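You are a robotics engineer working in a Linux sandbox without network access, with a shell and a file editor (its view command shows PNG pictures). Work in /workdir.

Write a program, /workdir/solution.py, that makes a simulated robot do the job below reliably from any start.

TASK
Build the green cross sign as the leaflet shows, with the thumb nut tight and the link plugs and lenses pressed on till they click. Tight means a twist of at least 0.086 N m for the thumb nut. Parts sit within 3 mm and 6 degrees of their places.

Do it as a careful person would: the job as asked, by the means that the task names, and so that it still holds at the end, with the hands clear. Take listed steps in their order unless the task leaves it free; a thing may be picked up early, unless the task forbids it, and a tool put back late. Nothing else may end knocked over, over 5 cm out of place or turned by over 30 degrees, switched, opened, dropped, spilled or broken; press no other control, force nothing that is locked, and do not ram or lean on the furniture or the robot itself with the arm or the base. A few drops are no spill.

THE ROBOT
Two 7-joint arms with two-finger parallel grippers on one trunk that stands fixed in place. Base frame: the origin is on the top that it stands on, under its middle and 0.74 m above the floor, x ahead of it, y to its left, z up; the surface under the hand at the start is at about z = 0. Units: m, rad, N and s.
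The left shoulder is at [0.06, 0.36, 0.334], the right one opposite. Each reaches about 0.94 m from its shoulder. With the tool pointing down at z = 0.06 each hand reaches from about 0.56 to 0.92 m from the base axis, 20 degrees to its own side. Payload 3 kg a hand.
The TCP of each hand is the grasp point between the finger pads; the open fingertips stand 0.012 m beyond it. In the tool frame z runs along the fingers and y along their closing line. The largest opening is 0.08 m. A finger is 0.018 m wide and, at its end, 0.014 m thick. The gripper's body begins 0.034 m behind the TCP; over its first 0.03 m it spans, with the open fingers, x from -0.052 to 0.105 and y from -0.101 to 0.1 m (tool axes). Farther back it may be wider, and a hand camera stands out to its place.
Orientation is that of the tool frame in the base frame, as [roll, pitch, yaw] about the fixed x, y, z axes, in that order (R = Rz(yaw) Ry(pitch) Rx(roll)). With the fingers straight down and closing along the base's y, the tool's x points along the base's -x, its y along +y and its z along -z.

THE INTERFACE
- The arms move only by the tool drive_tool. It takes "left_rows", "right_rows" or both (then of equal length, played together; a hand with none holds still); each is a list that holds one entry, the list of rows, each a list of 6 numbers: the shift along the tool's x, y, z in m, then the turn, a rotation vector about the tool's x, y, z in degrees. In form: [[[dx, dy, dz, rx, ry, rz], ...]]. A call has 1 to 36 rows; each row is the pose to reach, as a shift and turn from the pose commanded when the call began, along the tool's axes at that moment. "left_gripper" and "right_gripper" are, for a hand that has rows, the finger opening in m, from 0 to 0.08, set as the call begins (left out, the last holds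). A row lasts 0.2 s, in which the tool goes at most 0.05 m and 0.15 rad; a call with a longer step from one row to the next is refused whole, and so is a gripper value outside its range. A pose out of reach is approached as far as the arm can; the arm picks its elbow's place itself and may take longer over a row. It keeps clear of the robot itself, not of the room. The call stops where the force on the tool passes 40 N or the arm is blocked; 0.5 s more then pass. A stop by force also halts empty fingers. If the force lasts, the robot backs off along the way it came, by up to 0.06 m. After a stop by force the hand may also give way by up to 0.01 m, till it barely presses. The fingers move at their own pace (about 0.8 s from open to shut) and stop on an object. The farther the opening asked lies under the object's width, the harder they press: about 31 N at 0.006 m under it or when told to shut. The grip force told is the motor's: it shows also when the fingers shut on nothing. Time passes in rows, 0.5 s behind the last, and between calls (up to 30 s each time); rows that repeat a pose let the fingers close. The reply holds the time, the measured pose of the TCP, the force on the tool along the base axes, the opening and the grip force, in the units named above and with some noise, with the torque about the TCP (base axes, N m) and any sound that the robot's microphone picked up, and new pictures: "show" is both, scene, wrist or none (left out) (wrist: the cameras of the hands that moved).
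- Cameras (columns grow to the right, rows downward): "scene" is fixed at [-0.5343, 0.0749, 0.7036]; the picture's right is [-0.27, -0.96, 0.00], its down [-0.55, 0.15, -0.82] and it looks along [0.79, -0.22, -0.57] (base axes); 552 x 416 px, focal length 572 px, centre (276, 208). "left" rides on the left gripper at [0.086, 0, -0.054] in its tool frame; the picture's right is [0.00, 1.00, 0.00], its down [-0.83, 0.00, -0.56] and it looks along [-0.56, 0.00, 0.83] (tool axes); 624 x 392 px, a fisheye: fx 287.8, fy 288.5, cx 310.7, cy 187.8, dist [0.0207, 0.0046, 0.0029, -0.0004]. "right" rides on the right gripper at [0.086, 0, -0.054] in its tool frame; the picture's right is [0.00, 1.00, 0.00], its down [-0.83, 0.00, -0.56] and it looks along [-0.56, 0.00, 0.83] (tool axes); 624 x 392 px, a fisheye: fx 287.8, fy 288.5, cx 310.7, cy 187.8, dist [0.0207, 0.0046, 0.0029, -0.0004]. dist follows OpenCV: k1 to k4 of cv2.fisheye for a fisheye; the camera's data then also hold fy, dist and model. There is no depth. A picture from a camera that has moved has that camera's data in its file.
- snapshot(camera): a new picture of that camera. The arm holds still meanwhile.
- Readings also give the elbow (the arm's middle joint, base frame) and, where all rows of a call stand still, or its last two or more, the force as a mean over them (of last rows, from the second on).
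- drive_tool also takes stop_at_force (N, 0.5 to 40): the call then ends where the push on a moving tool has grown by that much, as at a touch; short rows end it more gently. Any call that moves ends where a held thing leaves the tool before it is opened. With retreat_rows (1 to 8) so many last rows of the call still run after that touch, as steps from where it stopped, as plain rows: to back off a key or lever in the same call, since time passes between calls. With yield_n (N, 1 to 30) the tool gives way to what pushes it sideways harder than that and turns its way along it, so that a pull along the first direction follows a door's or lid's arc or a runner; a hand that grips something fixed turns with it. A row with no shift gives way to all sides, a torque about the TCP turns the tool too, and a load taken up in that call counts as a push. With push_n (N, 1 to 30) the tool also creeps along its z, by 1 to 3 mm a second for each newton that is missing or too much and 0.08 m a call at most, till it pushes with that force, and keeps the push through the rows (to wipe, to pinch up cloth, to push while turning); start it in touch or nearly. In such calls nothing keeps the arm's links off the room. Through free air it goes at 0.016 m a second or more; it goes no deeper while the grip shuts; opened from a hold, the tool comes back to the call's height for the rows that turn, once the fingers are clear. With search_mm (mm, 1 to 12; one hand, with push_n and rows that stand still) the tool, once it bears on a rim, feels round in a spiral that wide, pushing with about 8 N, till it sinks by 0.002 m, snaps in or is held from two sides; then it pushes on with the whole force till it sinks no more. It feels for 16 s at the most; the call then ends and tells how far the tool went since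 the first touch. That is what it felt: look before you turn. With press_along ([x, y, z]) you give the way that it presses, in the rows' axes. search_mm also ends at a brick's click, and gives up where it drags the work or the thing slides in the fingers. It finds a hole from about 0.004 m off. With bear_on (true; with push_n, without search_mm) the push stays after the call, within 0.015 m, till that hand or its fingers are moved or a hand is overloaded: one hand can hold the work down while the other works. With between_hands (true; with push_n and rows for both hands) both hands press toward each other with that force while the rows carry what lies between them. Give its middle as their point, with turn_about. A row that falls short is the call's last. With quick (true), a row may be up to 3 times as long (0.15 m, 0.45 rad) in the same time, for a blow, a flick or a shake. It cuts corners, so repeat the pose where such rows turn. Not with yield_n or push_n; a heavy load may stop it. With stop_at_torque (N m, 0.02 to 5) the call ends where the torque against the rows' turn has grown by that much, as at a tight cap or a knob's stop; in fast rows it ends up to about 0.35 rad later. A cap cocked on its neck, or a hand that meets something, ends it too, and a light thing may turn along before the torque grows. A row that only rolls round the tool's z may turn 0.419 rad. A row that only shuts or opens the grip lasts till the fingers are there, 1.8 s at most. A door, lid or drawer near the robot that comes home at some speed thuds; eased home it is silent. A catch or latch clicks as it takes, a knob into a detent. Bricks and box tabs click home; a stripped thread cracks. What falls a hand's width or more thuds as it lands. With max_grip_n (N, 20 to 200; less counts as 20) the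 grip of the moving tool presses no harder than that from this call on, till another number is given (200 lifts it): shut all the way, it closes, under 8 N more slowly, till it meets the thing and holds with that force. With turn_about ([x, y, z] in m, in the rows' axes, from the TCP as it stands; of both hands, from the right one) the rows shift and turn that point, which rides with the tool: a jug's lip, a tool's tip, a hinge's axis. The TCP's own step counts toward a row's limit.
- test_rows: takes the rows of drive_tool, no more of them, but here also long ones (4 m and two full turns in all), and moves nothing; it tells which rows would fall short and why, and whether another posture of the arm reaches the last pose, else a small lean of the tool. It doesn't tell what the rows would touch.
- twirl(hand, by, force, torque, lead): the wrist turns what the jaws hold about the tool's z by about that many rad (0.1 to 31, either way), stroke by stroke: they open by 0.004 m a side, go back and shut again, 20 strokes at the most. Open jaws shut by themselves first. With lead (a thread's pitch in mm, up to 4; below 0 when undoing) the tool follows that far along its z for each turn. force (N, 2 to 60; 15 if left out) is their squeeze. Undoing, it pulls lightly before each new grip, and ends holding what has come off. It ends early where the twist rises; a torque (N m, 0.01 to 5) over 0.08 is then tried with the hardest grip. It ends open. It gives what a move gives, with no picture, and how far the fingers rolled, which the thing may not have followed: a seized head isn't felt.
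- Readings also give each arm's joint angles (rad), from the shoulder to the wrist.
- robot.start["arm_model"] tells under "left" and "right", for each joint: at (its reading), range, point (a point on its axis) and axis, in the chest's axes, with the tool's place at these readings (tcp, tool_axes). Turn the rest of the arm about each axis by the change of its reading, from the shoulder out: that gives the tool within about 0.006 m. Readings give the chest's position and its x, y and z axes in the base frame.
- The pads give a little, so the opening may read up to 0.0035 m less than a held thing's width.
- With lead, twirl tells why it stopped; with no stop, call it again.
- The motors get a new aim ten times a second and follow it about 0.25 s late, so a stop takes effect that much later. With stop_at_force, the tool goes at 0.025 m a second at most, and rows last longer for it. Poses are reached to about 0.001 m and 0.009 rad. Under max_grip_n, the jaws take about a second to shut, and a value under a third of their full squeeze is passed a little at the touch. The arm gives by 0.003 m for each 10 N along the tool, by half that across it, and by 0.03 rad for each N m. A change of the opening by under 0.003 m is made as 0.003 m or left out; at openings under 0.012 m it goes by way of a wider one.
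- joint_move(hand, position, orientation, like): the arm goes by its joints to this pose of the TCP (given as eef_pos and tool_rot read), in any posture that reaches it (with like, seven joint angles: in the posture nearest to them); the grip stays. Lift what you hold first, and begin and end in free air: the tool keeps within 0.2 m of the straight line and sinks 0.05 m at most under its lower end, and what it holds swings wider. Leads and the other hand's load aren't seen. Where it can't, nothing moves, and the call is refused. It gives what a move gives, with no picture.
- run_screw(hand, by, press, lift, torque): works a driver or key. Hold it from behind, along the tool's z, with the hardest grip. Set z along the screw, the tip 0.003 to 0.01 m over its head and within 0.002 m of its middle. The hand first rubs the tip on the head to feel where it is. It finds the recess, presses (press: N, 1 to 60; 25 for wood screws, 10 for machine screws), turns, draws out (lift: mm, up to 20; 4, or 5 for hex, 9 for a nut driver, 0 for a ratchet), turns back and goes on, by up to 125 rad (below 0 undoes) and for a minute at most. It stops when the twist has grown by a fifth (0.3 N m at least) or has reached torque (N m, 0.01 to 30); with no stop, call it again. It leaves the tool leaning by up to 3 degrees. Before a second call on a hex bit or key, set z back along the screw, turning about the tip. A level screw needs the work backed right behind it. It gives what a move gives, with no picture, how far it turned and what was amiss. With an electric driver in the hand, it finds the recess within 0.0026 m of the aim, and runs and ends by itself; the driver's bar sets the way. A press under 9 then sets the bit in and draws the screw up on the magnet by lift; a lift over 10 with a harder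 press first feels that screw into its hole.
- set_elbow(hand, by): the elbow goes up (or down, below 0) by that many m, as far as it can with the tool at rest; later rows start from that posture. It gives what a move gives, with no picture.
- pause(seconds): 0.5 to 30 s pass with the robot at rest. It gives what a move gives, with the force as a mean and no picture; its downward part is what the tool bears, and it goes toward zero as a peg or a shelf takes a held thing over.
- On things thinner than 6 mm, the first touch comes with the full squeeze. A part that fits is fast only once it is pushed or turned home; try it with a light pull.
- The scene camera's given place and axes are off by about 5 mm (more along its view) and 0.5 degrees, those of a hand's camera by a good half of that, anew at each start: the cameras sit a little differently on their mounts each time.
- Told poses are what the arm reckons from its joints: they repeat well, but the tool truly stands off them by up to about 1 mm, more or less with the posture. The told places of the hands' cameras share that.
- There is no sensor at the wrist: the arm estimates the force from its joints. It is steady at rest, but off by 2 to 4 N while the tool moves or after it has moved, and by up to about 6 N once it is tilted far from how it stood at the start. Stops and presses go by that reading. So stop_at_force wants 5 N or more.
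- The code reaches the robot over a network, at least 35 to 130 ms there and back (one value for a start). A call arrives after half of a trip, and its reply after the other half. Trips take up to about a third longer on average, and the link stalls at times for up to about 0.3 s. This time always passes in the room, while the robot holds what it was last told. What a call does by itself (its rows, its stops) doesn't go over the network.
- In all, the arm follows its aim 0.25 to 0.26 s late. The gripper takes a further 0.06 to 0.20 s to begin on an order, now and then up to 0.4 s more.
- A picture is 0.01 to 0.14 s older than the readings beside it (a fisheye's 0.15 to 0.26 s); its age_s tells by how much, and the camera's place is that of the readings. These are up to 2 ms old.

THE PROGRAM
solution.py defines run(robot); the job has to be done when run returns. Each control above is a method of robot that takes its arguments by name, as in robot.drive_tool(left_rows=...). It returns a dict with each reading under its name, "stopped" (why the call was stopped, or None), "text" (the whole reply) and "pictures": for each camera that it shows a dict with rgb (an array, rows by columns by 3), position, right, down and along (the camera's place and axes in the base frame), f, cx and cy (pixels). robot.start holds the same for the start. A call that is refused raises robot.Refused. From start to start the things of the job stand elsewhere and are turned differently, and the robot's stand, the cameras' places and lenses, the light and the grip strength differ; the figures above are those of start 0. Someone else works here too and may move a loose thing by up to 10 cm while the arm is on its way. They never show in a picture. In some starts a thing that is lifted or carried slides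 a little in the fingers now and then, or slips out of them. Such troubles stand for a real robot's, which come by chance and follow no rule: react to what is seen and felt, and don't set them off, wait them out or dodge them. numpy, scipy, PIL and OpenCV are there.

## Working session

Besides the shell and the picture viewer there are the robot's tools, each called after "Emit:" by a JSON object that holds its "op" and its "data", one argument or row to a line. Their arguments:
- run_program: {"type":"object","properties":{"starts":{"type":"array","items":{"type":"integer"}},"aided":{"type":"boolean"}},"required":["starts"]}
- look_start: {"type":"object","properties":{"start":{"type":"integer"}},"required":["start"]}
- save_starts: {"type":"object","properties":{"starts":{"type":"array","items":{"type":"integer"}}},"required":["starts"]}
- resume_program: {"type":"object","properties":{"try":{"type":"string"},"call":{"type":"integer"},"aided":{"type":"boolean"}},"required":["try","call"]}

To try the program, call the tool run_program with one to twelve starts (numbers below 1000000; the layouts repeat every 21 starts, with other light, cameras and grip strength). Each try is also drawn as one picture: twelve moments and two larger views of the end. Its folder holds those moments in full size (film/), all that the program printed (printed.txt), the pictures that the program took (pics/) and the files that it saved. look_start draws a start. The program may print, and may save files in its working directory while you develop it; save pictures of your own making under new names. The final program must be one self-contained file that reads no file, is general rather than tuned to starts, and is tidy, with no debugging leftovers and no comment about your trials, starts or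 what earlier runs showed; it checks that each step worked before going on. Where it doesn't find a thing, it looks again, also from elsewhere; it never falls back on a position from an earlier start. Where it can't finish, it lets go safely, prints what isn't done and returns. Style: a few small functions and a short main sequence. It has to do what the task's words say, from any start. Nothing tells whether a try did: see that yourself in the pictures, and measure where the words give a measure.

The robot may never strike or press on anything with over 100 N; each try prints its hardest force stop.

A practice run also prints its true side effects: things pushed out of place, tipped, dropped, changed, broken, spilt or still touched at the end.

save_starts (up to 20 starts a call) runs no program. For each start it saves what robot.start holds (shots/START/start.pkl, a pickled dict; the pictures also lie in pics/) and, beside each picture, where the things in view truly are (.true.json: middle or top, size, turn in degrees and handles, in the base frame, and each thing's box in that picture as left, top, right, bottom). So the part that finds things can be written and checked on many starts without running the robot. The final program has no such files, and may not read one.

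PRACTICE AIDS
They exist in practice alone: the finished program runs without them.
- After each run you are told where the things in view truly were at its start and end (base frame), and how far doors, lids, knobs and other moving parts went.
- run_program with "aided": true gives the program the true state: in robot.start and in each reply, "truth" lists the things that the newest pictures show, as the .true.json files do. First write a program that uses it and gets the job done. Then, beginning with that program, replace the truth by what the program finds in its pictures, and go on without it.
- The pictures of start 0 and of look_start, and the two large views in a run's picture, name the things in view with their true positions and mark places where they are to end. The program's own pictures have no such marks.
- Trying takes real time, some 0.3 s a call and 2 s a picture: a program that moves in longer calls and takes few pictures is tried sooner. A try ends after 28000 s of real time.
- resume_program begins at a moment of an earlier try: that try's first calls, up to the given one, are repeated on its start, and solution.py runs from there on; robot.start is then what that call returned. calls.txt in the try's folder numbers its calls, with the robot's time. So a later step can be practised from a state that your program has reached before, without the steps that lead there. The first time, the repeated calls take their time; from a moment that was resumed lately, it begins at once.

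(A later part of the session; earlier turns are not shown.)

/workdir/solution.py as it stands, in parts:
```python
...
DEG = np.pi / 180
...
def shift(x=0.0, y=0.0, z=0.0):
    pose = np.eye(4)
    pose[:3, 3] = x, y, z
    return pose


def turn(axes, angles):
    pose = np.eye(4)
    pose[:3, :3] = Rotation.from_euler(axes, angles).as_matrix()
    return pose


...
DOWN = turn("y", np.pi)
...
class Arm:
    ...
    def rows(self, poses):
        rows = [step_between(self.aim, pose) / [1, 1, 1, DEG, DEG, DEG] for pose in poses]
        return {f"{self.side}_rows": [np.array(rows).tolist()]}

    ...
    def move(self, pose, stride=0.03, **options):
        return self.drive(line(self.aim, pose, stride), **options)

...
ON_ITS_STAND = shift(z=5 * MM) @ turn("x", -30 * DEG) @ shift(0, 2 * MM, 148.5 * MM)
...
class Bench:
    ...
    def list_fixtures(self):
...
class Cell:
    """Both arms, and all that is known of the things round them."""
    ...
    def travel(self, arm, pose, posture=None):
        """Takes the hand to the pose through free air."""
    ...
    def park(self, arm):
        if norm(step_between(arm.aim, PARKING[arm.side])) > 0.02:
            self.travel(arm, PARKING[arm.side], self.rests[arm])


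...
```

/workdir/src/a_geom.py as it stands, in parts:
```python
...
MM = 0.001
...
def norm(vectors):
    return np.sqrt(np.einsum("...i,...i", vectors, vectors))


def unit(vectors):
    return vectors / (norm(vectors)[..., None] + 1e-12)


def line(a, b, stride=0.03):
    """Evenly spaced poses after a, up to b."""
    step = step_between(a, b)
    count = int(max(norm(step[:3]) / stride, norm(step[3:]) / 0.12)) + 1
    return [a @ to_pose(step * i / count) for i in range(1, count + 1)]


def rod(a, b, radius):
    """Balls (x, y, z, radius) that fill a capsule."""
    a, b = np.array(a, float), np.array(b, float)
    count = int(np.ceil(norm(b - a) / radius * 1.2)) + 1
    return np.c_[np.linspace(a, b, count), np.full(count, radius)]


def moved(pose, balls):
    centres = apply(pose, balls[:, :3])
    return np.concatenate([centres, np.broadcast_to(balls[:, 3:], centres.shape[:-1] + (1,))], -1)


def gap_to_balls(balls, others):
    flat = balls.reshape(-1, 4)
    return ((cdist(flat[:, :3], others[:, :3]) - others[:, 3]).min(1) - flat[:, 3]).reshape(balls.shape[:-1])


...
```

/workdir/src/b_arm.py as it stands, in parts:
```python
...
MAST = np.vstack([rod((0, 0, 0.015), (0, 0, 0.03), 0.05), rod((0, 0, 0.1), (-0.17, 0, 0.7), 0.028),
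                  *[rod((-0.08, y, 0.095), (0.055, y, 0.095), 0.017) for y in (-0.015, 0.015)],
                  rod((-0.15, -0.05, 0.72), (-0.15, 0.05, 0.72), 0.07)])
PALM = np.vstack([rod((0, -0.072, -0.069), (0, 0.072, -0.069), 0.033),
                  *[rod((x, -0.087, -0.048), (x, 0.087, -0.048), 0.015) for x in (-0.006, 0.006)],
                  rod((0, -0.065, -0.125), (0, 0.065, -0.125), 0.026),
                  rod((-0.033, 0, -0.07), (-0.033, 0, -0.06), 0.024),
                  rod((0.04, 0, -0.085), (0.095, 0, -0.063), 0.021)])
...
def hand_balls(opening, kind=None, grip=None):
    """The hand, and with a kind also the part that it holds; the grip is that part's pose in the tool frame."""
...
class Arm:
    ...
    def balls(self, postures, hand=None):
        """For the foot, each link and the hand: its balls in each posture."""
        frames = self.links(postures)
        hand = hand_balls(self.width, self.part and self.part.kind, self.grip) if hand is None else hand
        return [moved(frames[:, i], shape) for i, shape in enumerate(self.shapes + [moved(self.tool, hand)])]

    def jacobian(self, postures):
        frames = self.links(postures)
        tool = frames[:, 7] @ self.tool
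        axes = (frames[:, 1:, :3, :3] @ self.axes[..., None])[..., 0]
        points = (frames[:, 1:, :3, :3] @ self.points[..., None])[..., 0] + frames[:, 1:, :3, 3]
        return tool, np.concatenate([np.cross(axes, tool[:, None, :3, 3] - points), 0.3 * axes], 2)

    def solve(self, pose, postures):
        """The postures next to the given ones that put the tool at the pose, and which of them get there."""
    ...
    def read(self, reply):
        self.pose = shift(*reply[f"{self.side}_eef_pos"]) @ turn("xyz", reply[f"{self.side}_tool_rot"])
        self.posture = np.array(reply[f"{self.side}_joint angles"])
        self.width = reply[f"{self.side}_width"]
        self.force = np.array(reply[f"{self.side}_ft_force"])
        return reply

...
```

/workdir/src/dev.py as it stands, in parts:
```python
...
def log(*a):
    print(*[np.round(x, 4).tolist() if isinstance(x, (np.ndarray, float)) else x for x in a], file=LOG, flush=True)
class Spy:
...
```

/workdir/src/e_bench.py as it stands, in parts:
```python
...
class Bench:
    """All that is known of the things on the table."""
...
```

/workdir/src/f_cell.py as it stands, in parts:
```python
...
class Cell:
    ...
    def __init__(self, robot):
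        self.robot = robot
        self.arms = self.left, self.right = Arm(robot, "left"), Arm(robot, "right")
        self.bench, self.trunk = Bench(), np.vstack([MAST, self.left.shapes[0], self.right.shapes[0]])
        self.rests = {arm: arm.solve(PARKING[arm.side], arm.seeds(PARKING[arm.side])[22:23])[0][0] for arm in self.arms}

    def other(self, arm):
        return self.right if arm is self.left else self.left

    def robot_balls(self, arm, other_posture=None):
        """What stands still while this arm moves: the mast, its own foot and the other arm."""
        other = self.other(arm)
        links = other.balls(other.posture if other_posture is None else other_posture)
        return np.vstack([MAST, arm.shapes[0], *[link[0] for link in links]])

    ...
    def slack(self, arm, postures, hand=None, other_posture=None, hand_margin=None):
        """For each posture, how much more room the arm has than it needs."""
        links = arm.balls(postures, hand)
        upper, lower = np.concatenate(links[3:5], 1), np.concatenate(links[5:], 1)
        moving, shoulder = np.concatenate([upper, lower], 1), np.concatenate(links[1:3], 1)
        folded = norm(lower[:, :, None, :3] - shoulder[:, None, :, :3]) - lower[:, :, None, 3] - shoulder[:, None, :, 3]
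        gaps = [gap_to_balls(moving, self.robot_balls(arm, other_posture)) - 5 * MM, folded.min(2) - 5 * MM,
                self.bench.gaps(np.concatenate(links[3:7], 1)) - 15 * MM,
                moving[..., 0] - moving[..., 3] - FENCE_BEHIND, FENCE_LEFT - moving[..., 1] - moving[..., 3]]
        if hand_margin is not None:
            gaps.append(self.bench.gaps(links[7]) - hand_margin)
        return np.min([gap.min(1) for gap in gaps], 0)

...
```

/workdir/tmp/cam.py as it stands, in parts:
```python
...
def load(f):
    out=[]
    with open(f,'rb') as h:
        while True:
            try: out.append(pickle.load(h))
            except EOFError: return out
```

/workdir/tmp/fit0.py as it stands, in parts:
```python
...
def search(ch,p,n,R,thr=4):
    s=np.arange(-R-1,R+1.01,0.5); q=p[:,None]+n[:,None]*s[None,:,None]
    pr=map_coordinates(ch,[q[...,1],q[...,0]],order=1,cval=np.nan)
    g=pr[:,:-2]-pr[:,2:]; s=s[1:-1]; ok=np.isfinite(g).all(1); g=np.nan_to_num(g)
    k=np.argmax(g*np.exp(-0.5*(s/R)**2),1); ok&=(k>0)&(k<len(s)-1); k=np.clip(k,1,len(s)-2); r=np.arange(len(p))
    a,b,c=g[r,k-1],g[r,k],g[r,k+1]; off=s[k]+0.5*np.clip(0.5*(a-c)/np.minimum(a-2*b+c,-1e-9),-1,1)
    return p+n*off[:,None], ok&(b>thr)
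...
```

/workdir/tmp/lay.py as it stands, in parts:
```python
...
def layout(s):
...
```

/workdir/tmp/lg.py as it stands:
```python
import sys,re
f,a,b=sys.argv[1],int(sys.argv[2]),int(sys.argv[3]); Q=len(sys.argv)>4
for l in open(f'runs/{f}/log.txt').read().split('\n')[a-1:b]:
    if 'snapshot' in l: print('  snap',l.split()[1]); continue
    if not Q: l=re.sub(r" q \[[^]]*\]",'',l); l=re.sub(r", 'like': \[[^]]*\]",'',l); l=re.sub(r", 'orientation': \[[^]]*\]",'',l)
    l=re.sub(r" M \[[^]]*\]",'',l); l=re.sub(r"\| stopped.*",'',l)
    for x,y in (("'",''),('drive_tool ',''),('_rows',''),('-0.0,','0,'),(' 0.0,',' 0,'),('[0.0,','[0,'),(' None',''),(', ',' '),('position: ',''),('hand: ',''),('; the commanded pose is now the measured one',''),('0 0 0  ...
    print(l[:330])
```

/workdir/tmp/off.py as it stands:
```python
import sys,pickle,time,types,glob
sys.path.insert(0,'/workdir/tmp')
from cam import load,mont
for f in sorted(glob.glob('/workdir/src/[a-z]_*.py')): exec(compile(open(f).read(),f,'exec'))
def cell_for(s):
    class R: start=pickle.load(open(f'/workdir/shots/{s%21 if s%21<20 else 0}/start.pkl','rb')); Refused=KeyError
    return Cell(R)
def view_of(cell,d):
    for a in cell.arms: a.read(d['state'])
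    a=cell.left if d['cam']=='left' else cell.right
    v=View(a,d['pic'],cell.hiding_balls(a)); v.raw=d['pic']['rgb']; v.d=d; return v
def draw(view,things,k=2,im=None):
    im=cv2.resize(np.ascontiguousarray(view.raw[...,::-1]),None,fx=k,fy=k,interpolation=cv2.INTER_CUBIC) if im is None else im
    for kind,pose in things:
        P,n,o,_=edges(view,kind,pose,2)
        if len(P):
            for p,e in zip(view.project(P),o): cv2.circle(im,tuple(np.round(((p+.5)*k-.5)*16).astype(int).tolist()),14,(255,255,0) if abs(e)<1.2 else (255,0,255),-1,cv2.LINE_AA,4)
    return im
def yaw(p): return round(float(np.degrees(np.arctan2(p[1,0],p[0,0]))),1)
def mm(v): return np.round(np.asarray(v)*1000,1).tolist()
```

```bash
cd /workdir && cat > tmp/t.py <<'E'
from lay import *
import re
T=pickle.load(open('runs/013_start0/tests.pkl','rb')); c=layout(0); out=[]
for t in T:
    m=re.search(r'\(row (\d+): ([^;]*); short by ([\d.]+) m',t['r']['text'])
    if not m or m[1]=='1' or 'meet' not in m[2]: continue
    a=c.left if t['side']=='left' else c.right; i=int(m[1])-1
    pose=t['poses'][i].copy(); pose[:3,3]+=unit(t['poses'][0][:3,3]-pose[:3,3])*float(m[3])
    q=t['q'][None]
    for p in line(a.jacobian(q)[0][0],t['poses'][0])+t['poses'][:i]+[pose]: q=a.solve(p,q)[0]
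    L=a.balls(q,hand_balls(.08)); o=c.other(a); O=[x[0] for x in o.balls(c.rests[o])]
    obs={'foot':MAST[:2],'pole':MAST[2:31],'plate':MAST[31:],'own':a.shapes[0],'o0':O[0],'o1':O[1],'o2':O[2]}
    g=sorted((gap_to_balls(L[k],v).min(),k,n,gap_to_balls(L[k],v).argmin()) for k in range(3,8) for n,v in obs.items())
    out.append((t['side'][0],t['name'],t['frm'],t['h']-t['frm'],t['z'],t['t'],m[2][-9:],[(round(x*1000),k,n,int(j)) for x,k,n,j in g[:2]],pose,q[0]))
pickle.dump(out,open('tmp/lim.pkl','wb'))
from collections import defaultdict
G=defaultdict(list)
for o in out: G[o[7][0][2],o[7][0][1],o[6]].append((o[7][0][3],o[7][0][0]))
for k in sorted(G): print(k,' '.join(f'{j}:{x}' for j,x in sorted(G[k])))
print(np.round(PALM[[0,6,7,21,22,36,37,43,44,45,46,50]]*1000).tolist())
E
OMP_NUM_THREADS=1 python3 tmp/t.py
```

```text
('foot', 7, "ot's body") 36:5 50:-6 50:-1 50:-1 50:-1 50:-1 50:2 50:2 50:5 50:5
('o0', 5, "ot's body") 9:-7 9:-5 9:32
('o0', 7, "ot's body") 0:32 0:32 0:34 6:34 6:35 7:32 7:34 7:35 21:28 21:28 21:31 21:34 22:34 22:34 45:39 45:39 50:29 50:31 50:39 117:32
('o1', 6, "ot's body") 3:3 3:3 3:20 3:20 3:21 3:28 3:33 3:39
('o1', 6, 'other arm') 3:7 3:7 3:7 3:7 3:7
('o2', 5, "ot's body") 5:-5 5:2 5:6 5:12 5:27 6:-14 6:0 6:12
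('o2', 5, 'other arm') 9:-12 9:-12 9:-10
('o2', 6, "ot's body") 3:9 3:9 3:19 3:20 3:20 3:32
('o2', 6, 'other arm') 3:13 3:14 3:14 3:17 3:17
('own', 5, "ot's body") 9:-15 9:-4 9:-3 9:4 9:7 9:11 9:26 9:27 9:28 11:69 11:69 11:72
('own', 7, "ot's body") 0:36 7:34 21:69 36:45 50:25 50:39
('plate', 5, "ot's body") 9:23
('plate', 7, "ot's body") 0:-25 0:-25 0:-25 0:-23 0:-23 0:-18 0:-10 0:2 0:13 0:22 2:-27 4:-27 6:-26 6:-25 6:-24 6:-23 6:-18 6:-10 6:1 6:54 23:0 44:-25 44:-22 44:-22 44:-22 44:-22 44:-21 45:58 48:-30 48:-24 48:-23 48:-23 48:-23 50:-5 50:-5 50:18 95:-21 143:-20 143:-12 143:-12
('pole', 5, "ot's body") 3:-10 3:18 9:-57 9:-54 9:-52 9:-40 9:-35 9:-30 9:-26 9:0 9:6 11:-39
('pole', 7, "ot's body") 1:-10 5:-10 6:-12 6:-12 45:-10 45:-10 50:-15 50:-14 50:-14 50:-14
[[0.0, -72.0, -69.0, 33.0], [0.0, 72.0, -69.0, 33.0], [-6.0, -87.0, -48.0, 15.0], [-6.0, 87.0, -48.0, 15.0], [6.0, -87.0, -48.0, 15.0], [6.0, 87.0, -48.0, 15.0], [0.0, -65.0, -125.0, 26.0], [0.0, 65.0, -125.0, 26.0], [-33.0, 0.0, -70.0, 24.0], [-33.0, 0.0, -60.0, 24.0], [40.0, 0.0, -85.0, 21.0], [95.0, 0.0, -63.0, 21.0]]
```

```bash
cd /workdir && cat > tmp/t.py <<'E'
from lay import *
out=pickle.load(open('tmp/lim.pkl','rb'))
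from collections import defaultdict
G=defaultdict(list)
for o in out:
    goal={'mast':(0,0),'R':(.06,-.36),'L':(.06,.36)}[o[1]]
    G[o[1],o[0],o[2],(o[3]+180)%360-180].append(f"{norm(o[8][:2,3]-goal)*1000:.0f}{'h' if o[4]>.05 else 't' if o[5] else ''}({o[7][0][0]},{o[7][0][1]}{o[7][0][2]}{'A' if 'arm' in o[6] else ''})")
for k in sorted(G): print(*k,' '.join(G[k]))
E
OMP_NUM_THREADS=1 python3 tmp/t.py
```

```text
L l -70 -110 201(58,7plate) 192t(34,7own)
L l -70 -70 201(27,5own) 214t(36,7own)
L l -70 -30 196(-4,5own) 206t(25,7own)
L l -70 10 214(7,5own) 214(13,7plate)
L l -70 50 184(-3,5own) 215t(-15,5own)
L l -70 90 205(26,5own) 205t(-6,7foot)
L l -70 130 182(18,7plate)
L r -70 -150 158(3,6o1) 180h(7,6o1A) 141t(32,7o0)
L r -70 -110 202(35,7o0) 202h(28,6o1) 192t(34,7o0)
L r -70 10 213(31,7o0) 213h(39,6o1)
L r -70 50 177(21,6o1) 180h(7,6o1A)
L r -70 90 208(34,7o0) 207h(33,6o1) 204t(31,7o0)
L r -70 130 176(20,6o1) 180h(7,6o1A) 157t(28,7o0) 176(20,6o1) 180h(7,6o1A) 157t(28,7o0)
L r -70 170 158(3,6o1) 180h(7,6o1A) 139t(23,5plate)
R l 0 -180 154(-5,5o0) 224h(-12,5o2A) 139t(-14,5o2)
R l 0 -140 159(-7,5o0) 142t(0,5o2)
R l 0 -100 204(2,5o2) 199t(27,5o2)
R l 0 -60 187(-5,5o2) 209t(32,5o0) 187(12,5o2) 224h(-10,5o2A) 209t(34,7o0)
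R l 0 -20 207(12,5o2) 224h(-12,5o2A) 221t(19,6o2)
R l 0 20 203(6,5o2)
R l 60 -160 159(9,6o2) 187h(14,6o2A) 142t(39,7o0)
R l 60 -120 191(32,7o0) 191h(17,6o2A) 176t(6,5pole) 191(32,7o0) 191h(17,6o2A) 176t(32,7o0)
R l 60 -80 206(34,7o0) 206h(32,6o2) 211t(34,7o0)
R l 60 -40 173(20,6o2) 187h(13,6o2A) 194t(18,5pole)
R l 60 0 214(29,7o0) 214h(39,7o0)
R l 60 120 194(35,7o0) 194h(20,6o2) 178t(34,7o0)
R l 60 160 159(9,6o2) 187h(14,6o2A) 142t(39,7o0)
R r 60 -120 193(28,5own) 175t(11,5own)
R r 60 -80 206(72,5own)
R r 60 -40 173(69,5own)
R r 60 0 214(39,7own) 214(54,7plate)
R r 60 40 176(69,5own)
R r 60 80 206(45,7own) 212t(4,5own)
R r 60 120 193(69,7own)
mast l -60 -80 147(-30,5pole) 155t(2,7plate)
mast l -60 -40 91(-54,5pole) 111t(-52,5pole)
mast l -60 0 143(-35,5pole) 180t(-57,5pole) 144(-26,5pole) 180t(-1,7foot)
mast l 0 -180 86(-22,7plate) 68h(-10,7pole) 74t(-21,7plate)
mast l 0 -140 90(-27,7plate) 55h(-10,7pole) 76t(-22,7plate)
mast l 0 -100 147(-25,7plate) 117h(-20,7plate) 139t(-18,7plate)
mast l 0 -60 128(-23,7plate) 85h(-12,7plate) 147t(-25,7plate) 128(-23,7plate) 85h(-12,7plate) 148t(-25,7plate)
mast l 0 -20 128(-23,7plate) 88h(-14,7pole) 166t(2,7foot)
mast l 0 20 128(-23,7plate) 88h(-14,7pole) 169t(5,7foot)
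mast l 0 60 149(-10,7plate) 137h(0,5pole) 199t(-10,5pole)
mast l 60 0 180t(-1,7foot)
mast r 0 -180 85(-22,7plate) 68h(-10,7pole) 67t(-25,7plate)
mast r 0 -60 149(-10,7plate) 136h(0,7plate) 199t(22,7plate)
mast r 0 -20 127(-24,7plate) 86h(-15,7pole) 169t(5,7foot)
mast r 0 20 128(-23,7plate) 88h(-14,7pole) 166t(2,7foot)
mast r 0 60 130(-23,7plate) 84h(-12,7pole) 147t(-26,7plate) 127(-24,7plate) 84h(-12,7pole) 147t(-40,5pole)
mast r 0 100 147(-25,7plate) 116h(-21,7plate) 139t(-18,7plate)
mast r 0 140 90(-27,7plate) 55h(-10,7pole) 76t(-22,7plate)
mast r 60 0 144(-5,7plate) 180t(-1,7foot) 144(-5,7plate) 180t(-1,7foot)
mast r 60 40 90(-30,7plate) 111t(-39,5pole)
mast r 60 80 149(5,7foot) 154t(1,7plate)
```

```bash
cd /workdir && python3 - <<'E'
import re
p='src/f_cell.py'; s=open(p).read()
s=s.replace('''        self.bench, self.trunk = Bench(), np.vstack([MAST, self.left.shapes[0], self.right.shapes[0]])
''','''        self.bench = Bench()
        self.trunk = np.vstack([MAST, *[rod((*arm.points[0, :2], 0.02), (*arm.points[0, :2], 0.1), 0.1) for arm in self.arms],
                                *[[*arm.points[0, :2], 0.06, 0.1] for arm in self.arms]])
''')
s=s.replace('''        links = other.balls(other.posture if other_posture is None else other_posture)
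''','''        links = other.balls(other.posture) if other_posture is None else other.balls(other_posture, PALM)
''')
s=s.replace('''        gaps = [gap_to_balls(moving, self.robot_balls(arm, other_posture)) - 5 * MM, folded.min(2) - 5 * MM,
''','''        gaps = [gap_to_balls(moving, np.vstack([self.trunk, self.robot_balls(arm, other_posture)])) - 5 * MM, folded.min(2) - 5 * MM,
''')
open(p,'w').write(s)
E
time OMP_NUM_THREADS=1 python3 tmp/lay.py
```

```text
0 10s dri:L0 thu:L3 lig:LS6 lig:L2 lig:L1 lig:R1 lin:LS2 lin:Rp3 lin:RS1 lin:LS2 squ:LS2 lon:R2 lon:RS4 lon:L1 lon:R2
1 14s dri:LS4 thu:L0 lig:L1 lig:L1 lig:R1 lig:R3 lin:RS1 lin:R3 lin:Lp7 **FAIL link plug [86.6, -40.3] 48.0** squ:R3 lon:R1 lon:R1 lon:L3 lon:RS7
2 7s dri:L1 thu:L0 lig:LS1 lig:LS3 lig:L1 lig:RS2 lin:Lp4 lin:Rp6 lin:RS2 lin:Rp3 squ:R3 lon:LS2 lon:RS2 lon:RS4 lon:R1
3 9s dri:RS3 thu:L1 lig:L0 lig:L1 lig:R0 lig:L1 lin:LS1 lin:Rp3 lin:RS3 lin:RS2 squ:R2 lon:R1 lon:RS5 lon:L1 lon:RS2
4 9s dri:L1 thu:L0 lig:L1 lig:L1 lig:LS4 lig:R2 lin:Rp4 lin:RS1 lin:RS3 lin:Lp6 squ:R2 lon:R1 lon:RS6 lon:R1 lon:RS1
5 9s dri:L0 **FAIL thumb nut [44.0, -228.0] 47.0** lig:LS3 lig:L2 lig:L2 lig:LS2 lin:Rp4 lin:Lp4 lin:Rp3 squ:R2 lon:LS4 lon:R3 lon:L3 lon:RS2
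6 18s dri:R1 **FAIL thumb nut [70.0, 29.0] 141.0** lig:L1 lig:L0 lig:R2 lig:L1 lin:LS1 lin:RS1 lin:LS4 lin:RS3 squ:R3 lon:R1 lon:L3 lon:L2 lon:R1
7 9s dri:R4 thu:L1 lig:R1 lig:L6 lig:R2 lig:L1 lin:LS2 lin:LS2 lin:LS4 lin:Rp5 squ:L2 lon:R1 lon:R3 lon:L2 lon:RS3
8 12s dri:LS4 thu:L1 lig:L2 lig:L1 lig:L1 lig:R1 lin:LS1 lin:LS2 lin:RS2 lin:RS3 squ:LS3 lon:R1 lon:R3 lon:L2 lon:RS4
9 14s dri:LS3 thu:L0 lig:LS7 lig:L1 lig:R1 lig:R2 lin:LS2 lin:LS2 lin:RS2 lin:RS2 squ:LS4 lon:R1 lon:RS5 lon:R2 lon:RS1
10 16s dri:L3 **FAIL thumb nut [145.0, -293.0] -169.0** lig:L1 lig:LS2 lig:L1 lig:L0 lin:Rp3 lin:RS5 lin:Lp5 lin:RS2 squ:R2 lon:LS2 lon:RS4 lon:L1 lon:RS2
11 7s dri:L0 thu:L2 lig:R1 lig:L2 lig:L2 lig:R1 lin:RS1 lin:LS1 lin:LS2 lin:Rp4 squ:R2 lon:R1 lon:LS2 lon:RS3 lon:R2
12 8s dri:LS2 thu:RS2 lig:L1 lig:R0 lig:L1 lig:RS2 lin:RS1 lin:RS2 lin:Rp6 lin:Lp3 squ:R1 lon:LS3 lon:R2 lon:L1 lon:RS1
13 9s dri:L0 thu:R3 lig:L1 lig:LS2 lig:R1 lig:RS2 lin:Lp3 lin:RS1 lin:LS2 lin:LS1 squ:RS2 lon:L2 lon:RS6 lon:R2 lon:RS2
14 13s dri:L0 thu:L2 lig:L1 lig:LS3 lig:R2 lig:L3 lin:Rp9 lin:LS4 lin:RS1 lin:Rp5 squ:R2 lon:LS4 lon:R2 lon:L1 lon:RS7
15 18s dri:L2 thu:R1 lig:LS1 lig:L1 lig:R1 **FAIL light module [179.0, -280.0] 36.0** lin:Lp3 lin:RS7 lin:Rp3 lin:R1 squ:R2 lon:L2 lon:RS4 lon:R2 lon:RS0
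16 22s dri:LS7 thu:L1 lig:R1 lig:L1 lig:LS2 lig:R1 lin:Lp3 lin:RS2 lin:Lp5 **FAIL link plug [86.4, -43.1] -28.0** squ:R2 lon:RS8 lon:R3 lon:R1 lon:RS1
17 13s dri:L1 thu:L2 lig:L0 lig:L1 lig:LS1 lig:RS0 lin:Lp4 lin:LS4 lin:RS1 lin:RS3 squ:LS2 lon:R1 lon:R3 lon:L1 lon:RS2
18 10s dri:L1 thu:L1 lig:L2 lig:L0 lig:LS0 lig:LS1 lin:LS1 lin:LS5 lin:Rp3 lin:Rp3 squ:RS4 lon:RS3 lon:RS1 lon:RS3 lon:RS4
19 8s dri:RS4 lig:LS0 lig:R0 lig:L1 lig:LS2 lin:LS1 lin:Lp3 lin:Lp5 lin:RS1 squ:LS2 lon:R1 lon:RS2 lon:L2 lon:R1
real	1m59.560s
user	3m53.059s
sys	0m0.340s
```

```bash
cd /workdir && cat > tmp/e.py <<'E'
def run(robot):
    robot=Spy(robot); cell=Cell(robot); out=[]; b=cell.bench
    for a in cell.arms: a.move(shift(z=max(0,0.36-a.pose[2,3]))@a.pose, opening=.03)
    b.base=shift(.358,-.1725,.006)@turn('z',45*DEG); b.leaflet=shift(.565,.005)@turn('z',-44*DEG)@shift(y=-.0965)@ON_ITS_STAND; b.list_fixtures()
    b.fixtures.append((shift(.4,-.2,0),(2,2,.09)))
    L,R=cell.arms
    jobs=[(L,'R',frm,rel,t,0) for frm in (20,40,70,97) for rel,t in ((0,0),(0,20),(0,35),(0,50),(0,65),(30,50),(-30,50),(180,0),(180,-20),(180,-28))]
    jobs+=[(L,'R',40,rel,t,ro) for rel,t,ro in ((90,0,20),(90,0,-20),(45,35,20),(45,35,-20))]
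    jobs+=[(R,'R',frm,rel,t,0) for frm in (0,40,80) for rel,t in ((0,0),(0,20),(180,0),(180,-20))]
    for a,name,frm,rel,t,ro in jobs:
        goal={'mast':(0,0),'R':(.06,-.36),'L':(.06,.36)}[name]
        poses=[shift(*goal,.012)@turn('z',frm*DEG)@shift(r)@turn('z',rel*DEG)@turn('x',ro*DEG)@turn('y',t*DEG)@DOWN for r in np.arange(.235,.059,-.005)]
        cell.park(cell.other(a))
        try:
            cell.travel(a,shift(z=.1)@poses[0])
            r=robot.r.test_rows(**a.rows(poses))
        except (robot.Refused,Setback) as e: r={'text':'REF '+str(e)}
        out.append(dict(side=a.side,name=name,frm=frm,rel=rel,ro=ro,t=t,poses=poses,q=a.posture,text=r['text']))
    pickle.dump(out,open('tests.pkl','wb'))
E
cat src/[a-g]_*.py src/dev.py | sed '/^_run = run/,$d' > solution.py; cat tmp/e.py >> solution.py; python3 -c "import solution"
```

```text
(no output)
```

Emit:
{"op": "run_program", "data": {
  "starts": [0],
  "aided": true
}}

```text
start 0: the program ran to its end; ended at 127 s after 91 calls; force stops 0; side effects: none; picture: runs/014_start0/film.png
truly, at the start (base frame, m): driver block middle [0.141, -0.142, 0.006], turned 80.0 degrees; light module middle [0.107, -0.244, 0.006], turned -65.0 degrees; light module middle [0.295, 0.095, 0.006], turned 48.0 degrees; light module middle [0.207, 0.0, 0.006], turned 128.0 degrees; light module middle [0.155, 0.189, 0.006], turned 154.0 degrees; thumb nut middle [0.049, -0.1, 0.007], turned 84.0 degrees; square lens middle [0.329, -0.402, 0.021], turned -121.0 degrees; link plug middle [0.258, -0.042, 0.006], turned -135.0 degrees; long lens middle [0.434, -0.349, 0.021], turned 48.0 degrees; link plug middle [0.193, -0.062, 0.006], turned -3.0 degrees; long lens middle [0.573,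 -0.344, 0.021], turned 46.0 degrees; link plug middle [0.314, 0.17, 0.006], turned 136.0 degrees; long lens middle [0.552, -0.22, 0.021], turned 31.0 degrees; link plug middle [0.282, 0.005, 0.006], turned -51.0 degrees; long lens middle [0.726, -0.233, 0.021], turned -141.0 degrees; sign leaflet middle [0.565, 0.005, 0.133], turned -44.0 degrees
truly, at the end (base frame, m): driver block middle [0.141, -0.142, 0.006], turned 80.0 degrees; light module middle [0.107, -0.244, 0.006], turned -65.0 degrees; light module middle [0.295, 0.095, 0.006], turned 48.0 degrees; light module middle [0.207, 0.0, 0.006], turned 128.0 degrees; light module middle [0.155, 0.189, 0.006], turned 154.0 degrees; thumb nut middle [0.049, -0.1, 0.007], turned 84.0 degrees; square lens middle [0.329, -0.402, 0.021], turned -121.0 degrees; link plug middle [0.258, -0.042, 0.006], turned -135.0 degrees; long lens middle [0.434, -0.349, 0.021], turned 48.0 degrees; link plug middle [0.193, -0.062, 0.006], turned -3.0 degrees; long lens middle [0.573, -0.344, 0.021], turned 46.0 degrees; link plug middle [0.314, 0.17, 0.006], turned 136.0 degrees; long lens middle [0.552, -0.22, 0.021], turned 31.0 degrees; link plug middle [0.282, 0.005, 0.006], turned -51.0 degrees; long lens middle [0.726, -0.233, 0.021], turned -141.0 degrees
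```

```bash
cd /workdir && cat > tmp/t.py <<'E'
from lay import *
import re
T=pickle.load(open('runs/014_start0/tests.pkl','rb')); c=layout(0)
for t in T:
    m=re.search(r'\(row (\d+): ([^;]*); short by ([\d.]+) m and ([\d.]+)',t['text']); head=f"{t['side'][0]} {t['frm']} rel{t['rel']} t{t['t']} r{t['ro']}"
    if not m: print(head,t['text'][:50]); continue
    a=c.left if t['side']=='left' else c.right; i=int(m[1])-1
    pose=t['poses'][i].copy(); pose[:3,3]+=unit(t['poses'][0][:3,3]-pose[:3,3])*float(m[3])
    B=moved(pose,hand_balls(.03)); d=norm(B[:,:2]-(.06,-.36))-B[:,3]
    q=t['q'][None]
    for p in line(a.jacobian(q)[0][0],t['poses'][0])+t['poses'][:i]+[pose]: q=a.solve(p,q)[0]
    W=a.balls(q)[6][0]; w=norm(W[:,:2]-(.06,-.36))-W[:,3]
    print(head,m[2][-12:],f"{norm(pose[:2,3]-(.06,-.36))*1e3:.0f}",'palm %.0f knob %.0f cam %.0f fing %.0f wrist %.0f'%tuple(1e3*x.min() for x in (d[:44],d[44:46],d[46:51],d[51:],w)))
E
OMP_NUM_THREADS=1 python3 tmp/t.py
```

```text
l 20 rel0 t0 r0 REF the left arm cannot go on: it found no way the
l 20 rel0 t20 r0 robot's body 182 palm 173 knob 210 cam 93 fing 171 wrist 180
l 20 rel0 t35 r0 robot's body 154 palm 161 knob 191 cam 91 fing 142 wrist 183
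l 20 rel0 t50 r0 robot's body 128 palm 146 knob 171 cam 94 fing 116 wrist 183
l 20 rel0 t65 r0 robot's body 100 palm 126 knob 144 cam 96 fing 88 wrist 174
l 20 rel30 t50 r0 robot's body 131 palm 131 knob 168 cam 99 fing 107 wrist 179
l 20 rel-30 t50 r0 robot's body 131 palm 131 knob 168 cam 99 fing 107 wrist 178
l 20 rel180 t0 r0 REF the left arm cannot go on: it found no way the
l 20 rel180 t-20 r0 he other arm 139 palm 130 knob 105 cam 185 fing 128 wrist 137
l 20 rel180 t-28 r0 robot's body 129 palm 128 knob 104 cam 183 fing 118 wrist 144
l 40 rel0 t0 r0 robot's body 214 palm 181 knob 223 cam 98 fing 204 wrist 166
l 40 rel0 t20 r0 robot's body 184 palm 175 knob 212 cam 95 fing 173 wrist 182
l 40 rel0 t35 r0 robot's body 155 palm 162 knob 192 cam 92 fing 143 wrist 184
l 40 rel0 t50 r0 robot's body 129 palm 147 knob 172 cam 95 fing 117 wrist 184
l 40 rel0 t65 r0 robot's body 101 palm 127 knob 145 cam 97 fing 89 wrist 175
l 40 rel30 t50 r0 robot's body 131 palm 131 knob 168 cam 99 fing 107 wrist 179
l 40 rel-30 t50 r0 robot's body 131 palm 131 knob 168 cam 99 fing 107 wrist 178
l 40 rel180 t0 r0 he other arm 157 palm 124 knob 100 cam 176 fing 147 wrist 109
l 40 rel180 t-20 r0 robot's body 138 palm 129 knob 104 cam 184 fing 127 wrist 136
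l 40 rel180 t-28 r0 he other arm 130 palm 129 knob 105 cam 184 fing 119 wrist 145
l 70 rel0 t0 r0 robot's body 213 palm 180 knob 222 cam 97 fing 203 wrist 165
l 70 rel0 t20 r0 robot's body 183 palm 174 knob 211 cam 94 fing 172 wrist 181
l 70 rel0 t35 r0 robot's body 154 palm 161 knob 191 cam 91 fing 142 wrist 183
l 70 rel0 t50 r0 robot's body 128 palm 146 knob 171 cam 94 fing 116 wrist 183
l 70 rel0 t65 r0 robot's body 100 palm 126 knob 144 cam 96 fing 88 wrist 174
l 70 rel30 t50 r0 he shoulder) 235 palm 223 knob 271 cam 203 fing 210 wrist 280
l 70 rel-30 t50 r0 robot's body 131 palm 131 knob 168 cam 99 fing 107 wrist 178
l 70 rel180 t0 r0 robot's body 156 palm 123 knob 99 cam 175 fing 146 wrist 108
l 70 rel180 t-20 r0 robot's body 138 palm 129 knob 104 cam 184 fing 127 wrist 136
l 70 rel180 t-28 r0 robot's body 129 palm 128 knob 104 cam 183 fing 118 wrist 144
l 97 rel0 t0 r0 REF the left arm cannot reach [ 0.03 -0.13  0.11]
l 97 rel0 t20 r0 robot's body 181 palm 172 knob 209 cam 92 fing 170 wrist 179
l 97 rel0 t35 r0 REF the left arm cannot reach [ 0.03 -0.13  0.11]
l 97 rel0 t50 r0 REF the left arm cannot reach [ 0.03 -0.13  0.11]
l 97 rel0 t65 r0 REF the left arm cannot reach [ 0.03 -0.13  0.11]
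l 97 rel30 t50 r0 REF the left arm cannot reach [ 0.03 -0.13  0.11]
l 97 rel-30 t50 r0 REF the left arm cannot reach [ 0.03 -0.13  0.11]
l 97 rel180 t0 r0 REF the left arm cannot reach [ 0.03 -0.13  0.11]
l 97 rel180 t-20 r0 REF the left arm cannot reach [ 0.03 -0.13  0.11]
l 97 rel180 t-28 r0 REF the left arm cannot reach [ 0.03 -0.13  0.11]
l 40 rel90 t0 r20 robot's body 184 palm 104 knob 183 cam 196 fing 152 wrist 182
l 40 rel90 t0 r-20 REF the left arm cannot reach [ 0.24 -0.21  0.11]
l 40 rel45 t35 r20 robot's body 134 palm 106 knob 164 cam 120 fing 106 wrist 169
l 40 rel45 t35 r-20 robot's body 177 palm 136 knob 195 cam 101 fing 150 wrist 173
r 0 rel0 t0 r0 REF the right arm cannot reach [ 0.3  -0.36  0.11]
r 0 rel0 t20 r0 REF the right arm cannot reach [ 0.3  -0.36  0.11]
r 0 rel180 t0 r0 REF the right arm cannot reach [ 0.3  -0.36  0.11]
r 0 rel180 t-20 r0 REF the right arm cannot reach [ 0.3  -0.36  0.11]
r 40 rel0 t0 r0 REF the right arm cannot reach [ 0.24 -0.21  0.11]
r 40 rel0 t20 r0 REF the right arm cannot reach [ 0.24 -0.21  0.11]
r 40 rel180 t0 r0 REF the right arm cannot reach [ 0.24 -0.21  0.11]
r 40 rel180 t-20 r0 REF the right arm cannot reach [ 0.24 -0.21  0.11]
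r 80 rel0 t0 r0 REF the right arm cannot reach [ 0.1  -0.13  0.11]
r 80 rel0 t20 r0 REF the right arm cannot reach [ 0.1  -0.13  0.11]
r 80 rel180 t0 r0 REF the right arm cannot reach [ 0.1  -0.13  0.11]
r 80 rel180 t-20 r0 REF the right arm cannot reach [ 0.1  -0.13  0.11]
```

```bash
cd /workdir && cat > tmp/ref.py <<'E'
from lay import *
import re,ast
c=layout(0); ALL=sys.argv[1]=='all'
for f in sys.argv[2:]:
  Q={a.side:c.rests[a] for a in c.arms}
  for l in open(f+'/log.txt'):
    if not l.startswith('#'): continue
    side='left' if 'left' in l[:50] else 'right'
    if 'joint_move' in l:
        d=ast.literal_eval(re.search(r'\{.*\}',l)[0]); a=getattr(c,d['hand']); o=c.other(a)
        L=a.balls(np.array([d['like']]),hand_balls(.03)); O=[x[0] for x in o.balls(Q[o.side],PALM)]
        obs={'mast':MAST,'cyl':c.trunk[len(MAST):],**{f'o{i}':O[i] for i in range(1,8)},'s1':L[1][0],'s2':L[2][0]}
        g=sorted((round(gap_to_balls(L[k],v).min()*1e3),k,n) for k in range(3,8) for n,v in obs.items() if k>4 or n[0]!='s')
        if 'REFUSED' in l or ALL and g[0][0]<25: print(f[-8:],l.split()[1],side,'REF' if 'REFUSED' in l else 'ok ',d['position'],'dq %.2f'%abs(Q[side]-d['like']).max(),g[:3],l.split('REFUSED')[1][:25] if 'REFUSED' in l else '')
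    m=re.search(r' q (\[[^]]*\])',l)
    if m: Q[side]=np.array(ast.literal_eval(m[1]))
E
OMP_NUM_THREADS=1 python3 tmp/ref.py all runs/014_start0 runs/012_start0 | awk '!s[$3$4$5$6$7]++' | head -40
```

```text
4_start0 4 left REF [0.281, -0.28, 0.112] dq 0.97 [(21, 5, 'o2'), (38, 7, 'cyl'), (60, 5, 'o1')]  it found no way there; n
4_start0 21 left REF [0.295, -0.281, 0.13] dq 0.25 [(20, 5, 'o2'), (60, 5, 'o1'), (94, 6, 'o2')]  it found no way there; n
4_start0 43 left ok  [0.14, -0.139, 0.112] dq 0.34 [(23, 7, 'mast'), (83, 6, 'mast'), (123, 7, 'cyl')] 
4_start0 52 left ok  [0.031, -0.127, 0.112] dq 1.66 [(21, 6, 'mast'), (32, 7, 'mast'), (51, 5, 'mast')] 
2_start0 64 left ok  [0.048, -0.101, 0.073] dq 0.99 [(21, 7, 'mast'), (27, 5, 'mast'), (50, 6, 'mast')] 
2_start0 98 left REF [0.117, -0.239, 0.071] dq 2.02 [(-1, 7, 'cyl'), (21, 5, 'o2'), (32, 6, 'o2')]  it found no way there; n
2_start0 103 left ok  [0.144, -0.236, 0.073] dq 0.27 [(18, 7, 'cyl'), (22, 5, 'o2'), (42, 6, 'o2')] 
2_start0 105 left REF [0.131, -0.238, 0.072] dq 0.15 [(12, 7, 'cyl'), (22, 5, 'o2'), (37, 6, 'o2')]  it found no way there; n
2_start0 108 left REF [0.131, -0.237, 0.072] dq 0.15 [(12, 7, 'cyl'), (22, 5, 'o2'), (37, 6, 'o2')]  it found no way there; n
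2_start0 369 right REF [0.387, -0.248, 0.179] dq 3.43 [(177, 5, 's2'), (211, 7, 's2'), (234, 7, 'cyl')]  it found no way there; n
2_start0 370 right REF [0.403, -0.281, 0.143] dq 1.71 [(180, 5, 's2'), (233, 7, 'cyl'), (256, 7, 's1')]  it found no way there; n
```

```bash
cd /workdir && python3 tmp/lg.py 012_start0 55 62;  python3 tmp/lg.py 012_start0 88 92; python3 tmp/lg.py 012_start0 384 392; cat > tmp/t.py <<'E'
from off import *
D=load('runs/012_start0/pics.pkl')
for d in D:
    if d['n'] in (55,61,78,82,85,88,91,96,345,349,355): print(d['n'],d['state']['left_eef_pos'],[(t['name'],t['centre'],t['yaw'],t['tilt'],t['foot_top_z']) for t in d['truth'] if t['name'] in (('thumb nut','driver block') if d['n']<100 else ('square lens',)) and t['centre'][2]>.02])
E
python3 tmp/t.py
```

```text
# 52 93.3 {left: [-0.0015 0.0003 -0.0001 0.3207 0.0762 0.0405 1]} -> [0.3563 -0.1735 0.0618] F [-0.4 0.8 -0.9] w 0.0392 30.7 
# 53 95.0 {left: [0 0.0002 0.026 0 0 0 18] stop_at_force: 7} -> [0.3572 -0.1743 0.0585] F [-0.6 0.1 0.9] w 0.0392 30.8 stopped in row 6 (left hand): the force on the tool changed by as much as was asked; the commanded pose now lies on the rows line as far along as the tool got stopped in row 6 (left hand): the force on the tool 
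>> short 0.0225
# 54 95.8 {left: [still 1]} -> [0.3572 -0.1743 0.0585] F [-0.7 -0.1 0.6] w 0.0392 31.2 
  snap 55
# 56 100.3 {left: [still 3] push_n: 12 search_mm: 3} -> [0.3581 -0.173 0.0355] F [-0.5 1.6 2.7] w 0.0392 31.0 stopped in row 3 (left hand): it sank and bears again or is held from two sides the left tool went since the first touch: [0.0006 0.002 -0.0231] 
>> searched [1.3 0.2 0.5 -0.1 0.2 0.0]
# 57 101.3 {left: [still 1] left_gripper: 0.046} -> [0.3581 -0.173 0.0353] F [-0.3 0.9 0.3] w 0.0461 0.1 
# 79 127.0 {left: [0 0.0003 0.0015 0.0226 -0.8109 0.0161 1]} -> [0.3577 -0.1726 0.0605] F [-0.4 1.0 1.0] w 0.0148 31.0 
# 80 128.8 {left: [0.0003 0 0.014 0 0 0 10] stop_at_force: 7} -> [0.3578 -0.1727 0.0574] F [0 -0.2 -1.5] w 0.0144 30.9 stopped in row 6 (left hand): the force on the tool changed by as much as was asked; the commanded pose now lies on the rows line as far along as the tool got stopped in row 6 (left hand): the force on the tool 
>> short 0.0112
# 81 129.5 {left: [still 1]} -> [0.3578 -0.1728 0.0575] F [0.2 -0.2 -1.5] w 0.0144 30.4 
  snap 82
# 346 623.0 {left: [-0.0006 0.0005 0.0007 0.3251 0.1095 0.2139 1]} -> [0.3578 -0.173 0.0934] F [-0.1 0.2 -2.6] w 0.0536 31.0 
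# 347 628.3 {left: [-0.0001 0.0002 0.034 0 0 0 23] stop_at_force: 7} -> [0.3584 -0.1724 0.0611] F [-0.8 1.9 -0.5] w 0.0536 30.9 stopped in row 23 (left hand): the force on the tool changed by as much as was asked; the commanded pose now lies on the rows line as far along as the tool got stopped in row 23 (left hand): the force o
>> short 0.002
# 348 629.1 {left: [still 1]} -> [0.3585 -0.1727 0.0611] F [-0.6 3.4 -0.6] w 0.0536 30.5 
  snap 349
# 350 631.8 {left: [still 10] push_n: 30} -> [0.3586 -0.1721 0.0593] F [-6.4 19.1 32.4] w 0.0536 30.6 heard: snap
>> pushed [1.2 -0.3 0.1 0.1 0 -0.1]
# 351 633.1 {left: [still 1] left_gripper: 0.06} -> [0.3585 -0.172 0.0592] F [0.1 1.8 -0.5] w 0.0598 0.1 
# 352 634.5 {left: [-0.0006 -0.0007 -0.0568 -0.401 -0.1149 -0.0811 4]} -> [0.3569 -0.1733 0.1026] F [-0.6 1.9 -1.7] w 0.0598 0.1 
55 [0.3572, -0.1743, 0.0585] [('driver block', [0.357, -0.175, 0.051], -45.0, 0, [0.045, 0.057])]
61 [0.3577, -0.1722, 0.0921] [('driver block', [0.358, -0.173, 0.028], -45.0, 0, [0.022, 0.034])]
78 [0.3576, -0.1725, 0.0615] [('driver block', [0.358, -0.173, 0.028], -45.0, 0, [0.022, 0.034]), ('thumb nut', [0.358, -0.173, 0.055], -47.0, 0, [0.048, 0.062])]
82 [0.3578, -0.1728, 0.0575] [('driver block', [0.358, -0.173, 0.028], -45.0, 0, [0.022, 0.034]), ('thumb nut', [0.358, -0.173, 0.051], -38.0, 3, [0.044, 0.059])]
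85 [0.3577, -0.1729, 0.0551] [('driver block', [0.358, -0.173, 0.028], -45.0, 0, [0.022, 0.034]), ('thumb nut', [0.358, -0.173, 0.044], -79.0, 0, [0.037, 0.051])]
88 [0.358, -0.1725, 0.0515] [('driver block', [0.358, -0.173, 0.028], -45.0, 0, [0.022, 0.034]), ('thumb nut', [0.358, -0.173, 0.042], 100.0, 0, [0.035, 0.049])]
91 [0.3577, -0.1722, 0.0509] [('driver block', [0.358, -0.173, 0.028], -45.0, 0, [0.022, 0.034]), ('thumb nut', [0.358, -0.173, 0.041], 105.0, 0, [0.034, 0.048])]
96 [0.3575, -0.1726, 0.1056] [('driver block', [0.358, -0.173, 0.028], -45.0, 0, [0.022, 0.034]), ('thumb nut', [0.358, -0.173, 0.041], 105.0, 0, [0.034, 0.048])]
345 [0.3579, -0.1725, 0.0942] [('square lens', [0.357, -0.173, 0.072], 45.0, 0, [0.051, 0.094])]
349 [0.3585, -0.1727, 0.0611] [('square lens', [0.358, -0.173, 0.039], 45.0, 1, [0.018, 0.061])]
355 [0.3577, -0.1728, 0.1462] [('square lens', [0.358, -0.173, 0.038], 45.0, 0, [0.017, 0.059])]
```

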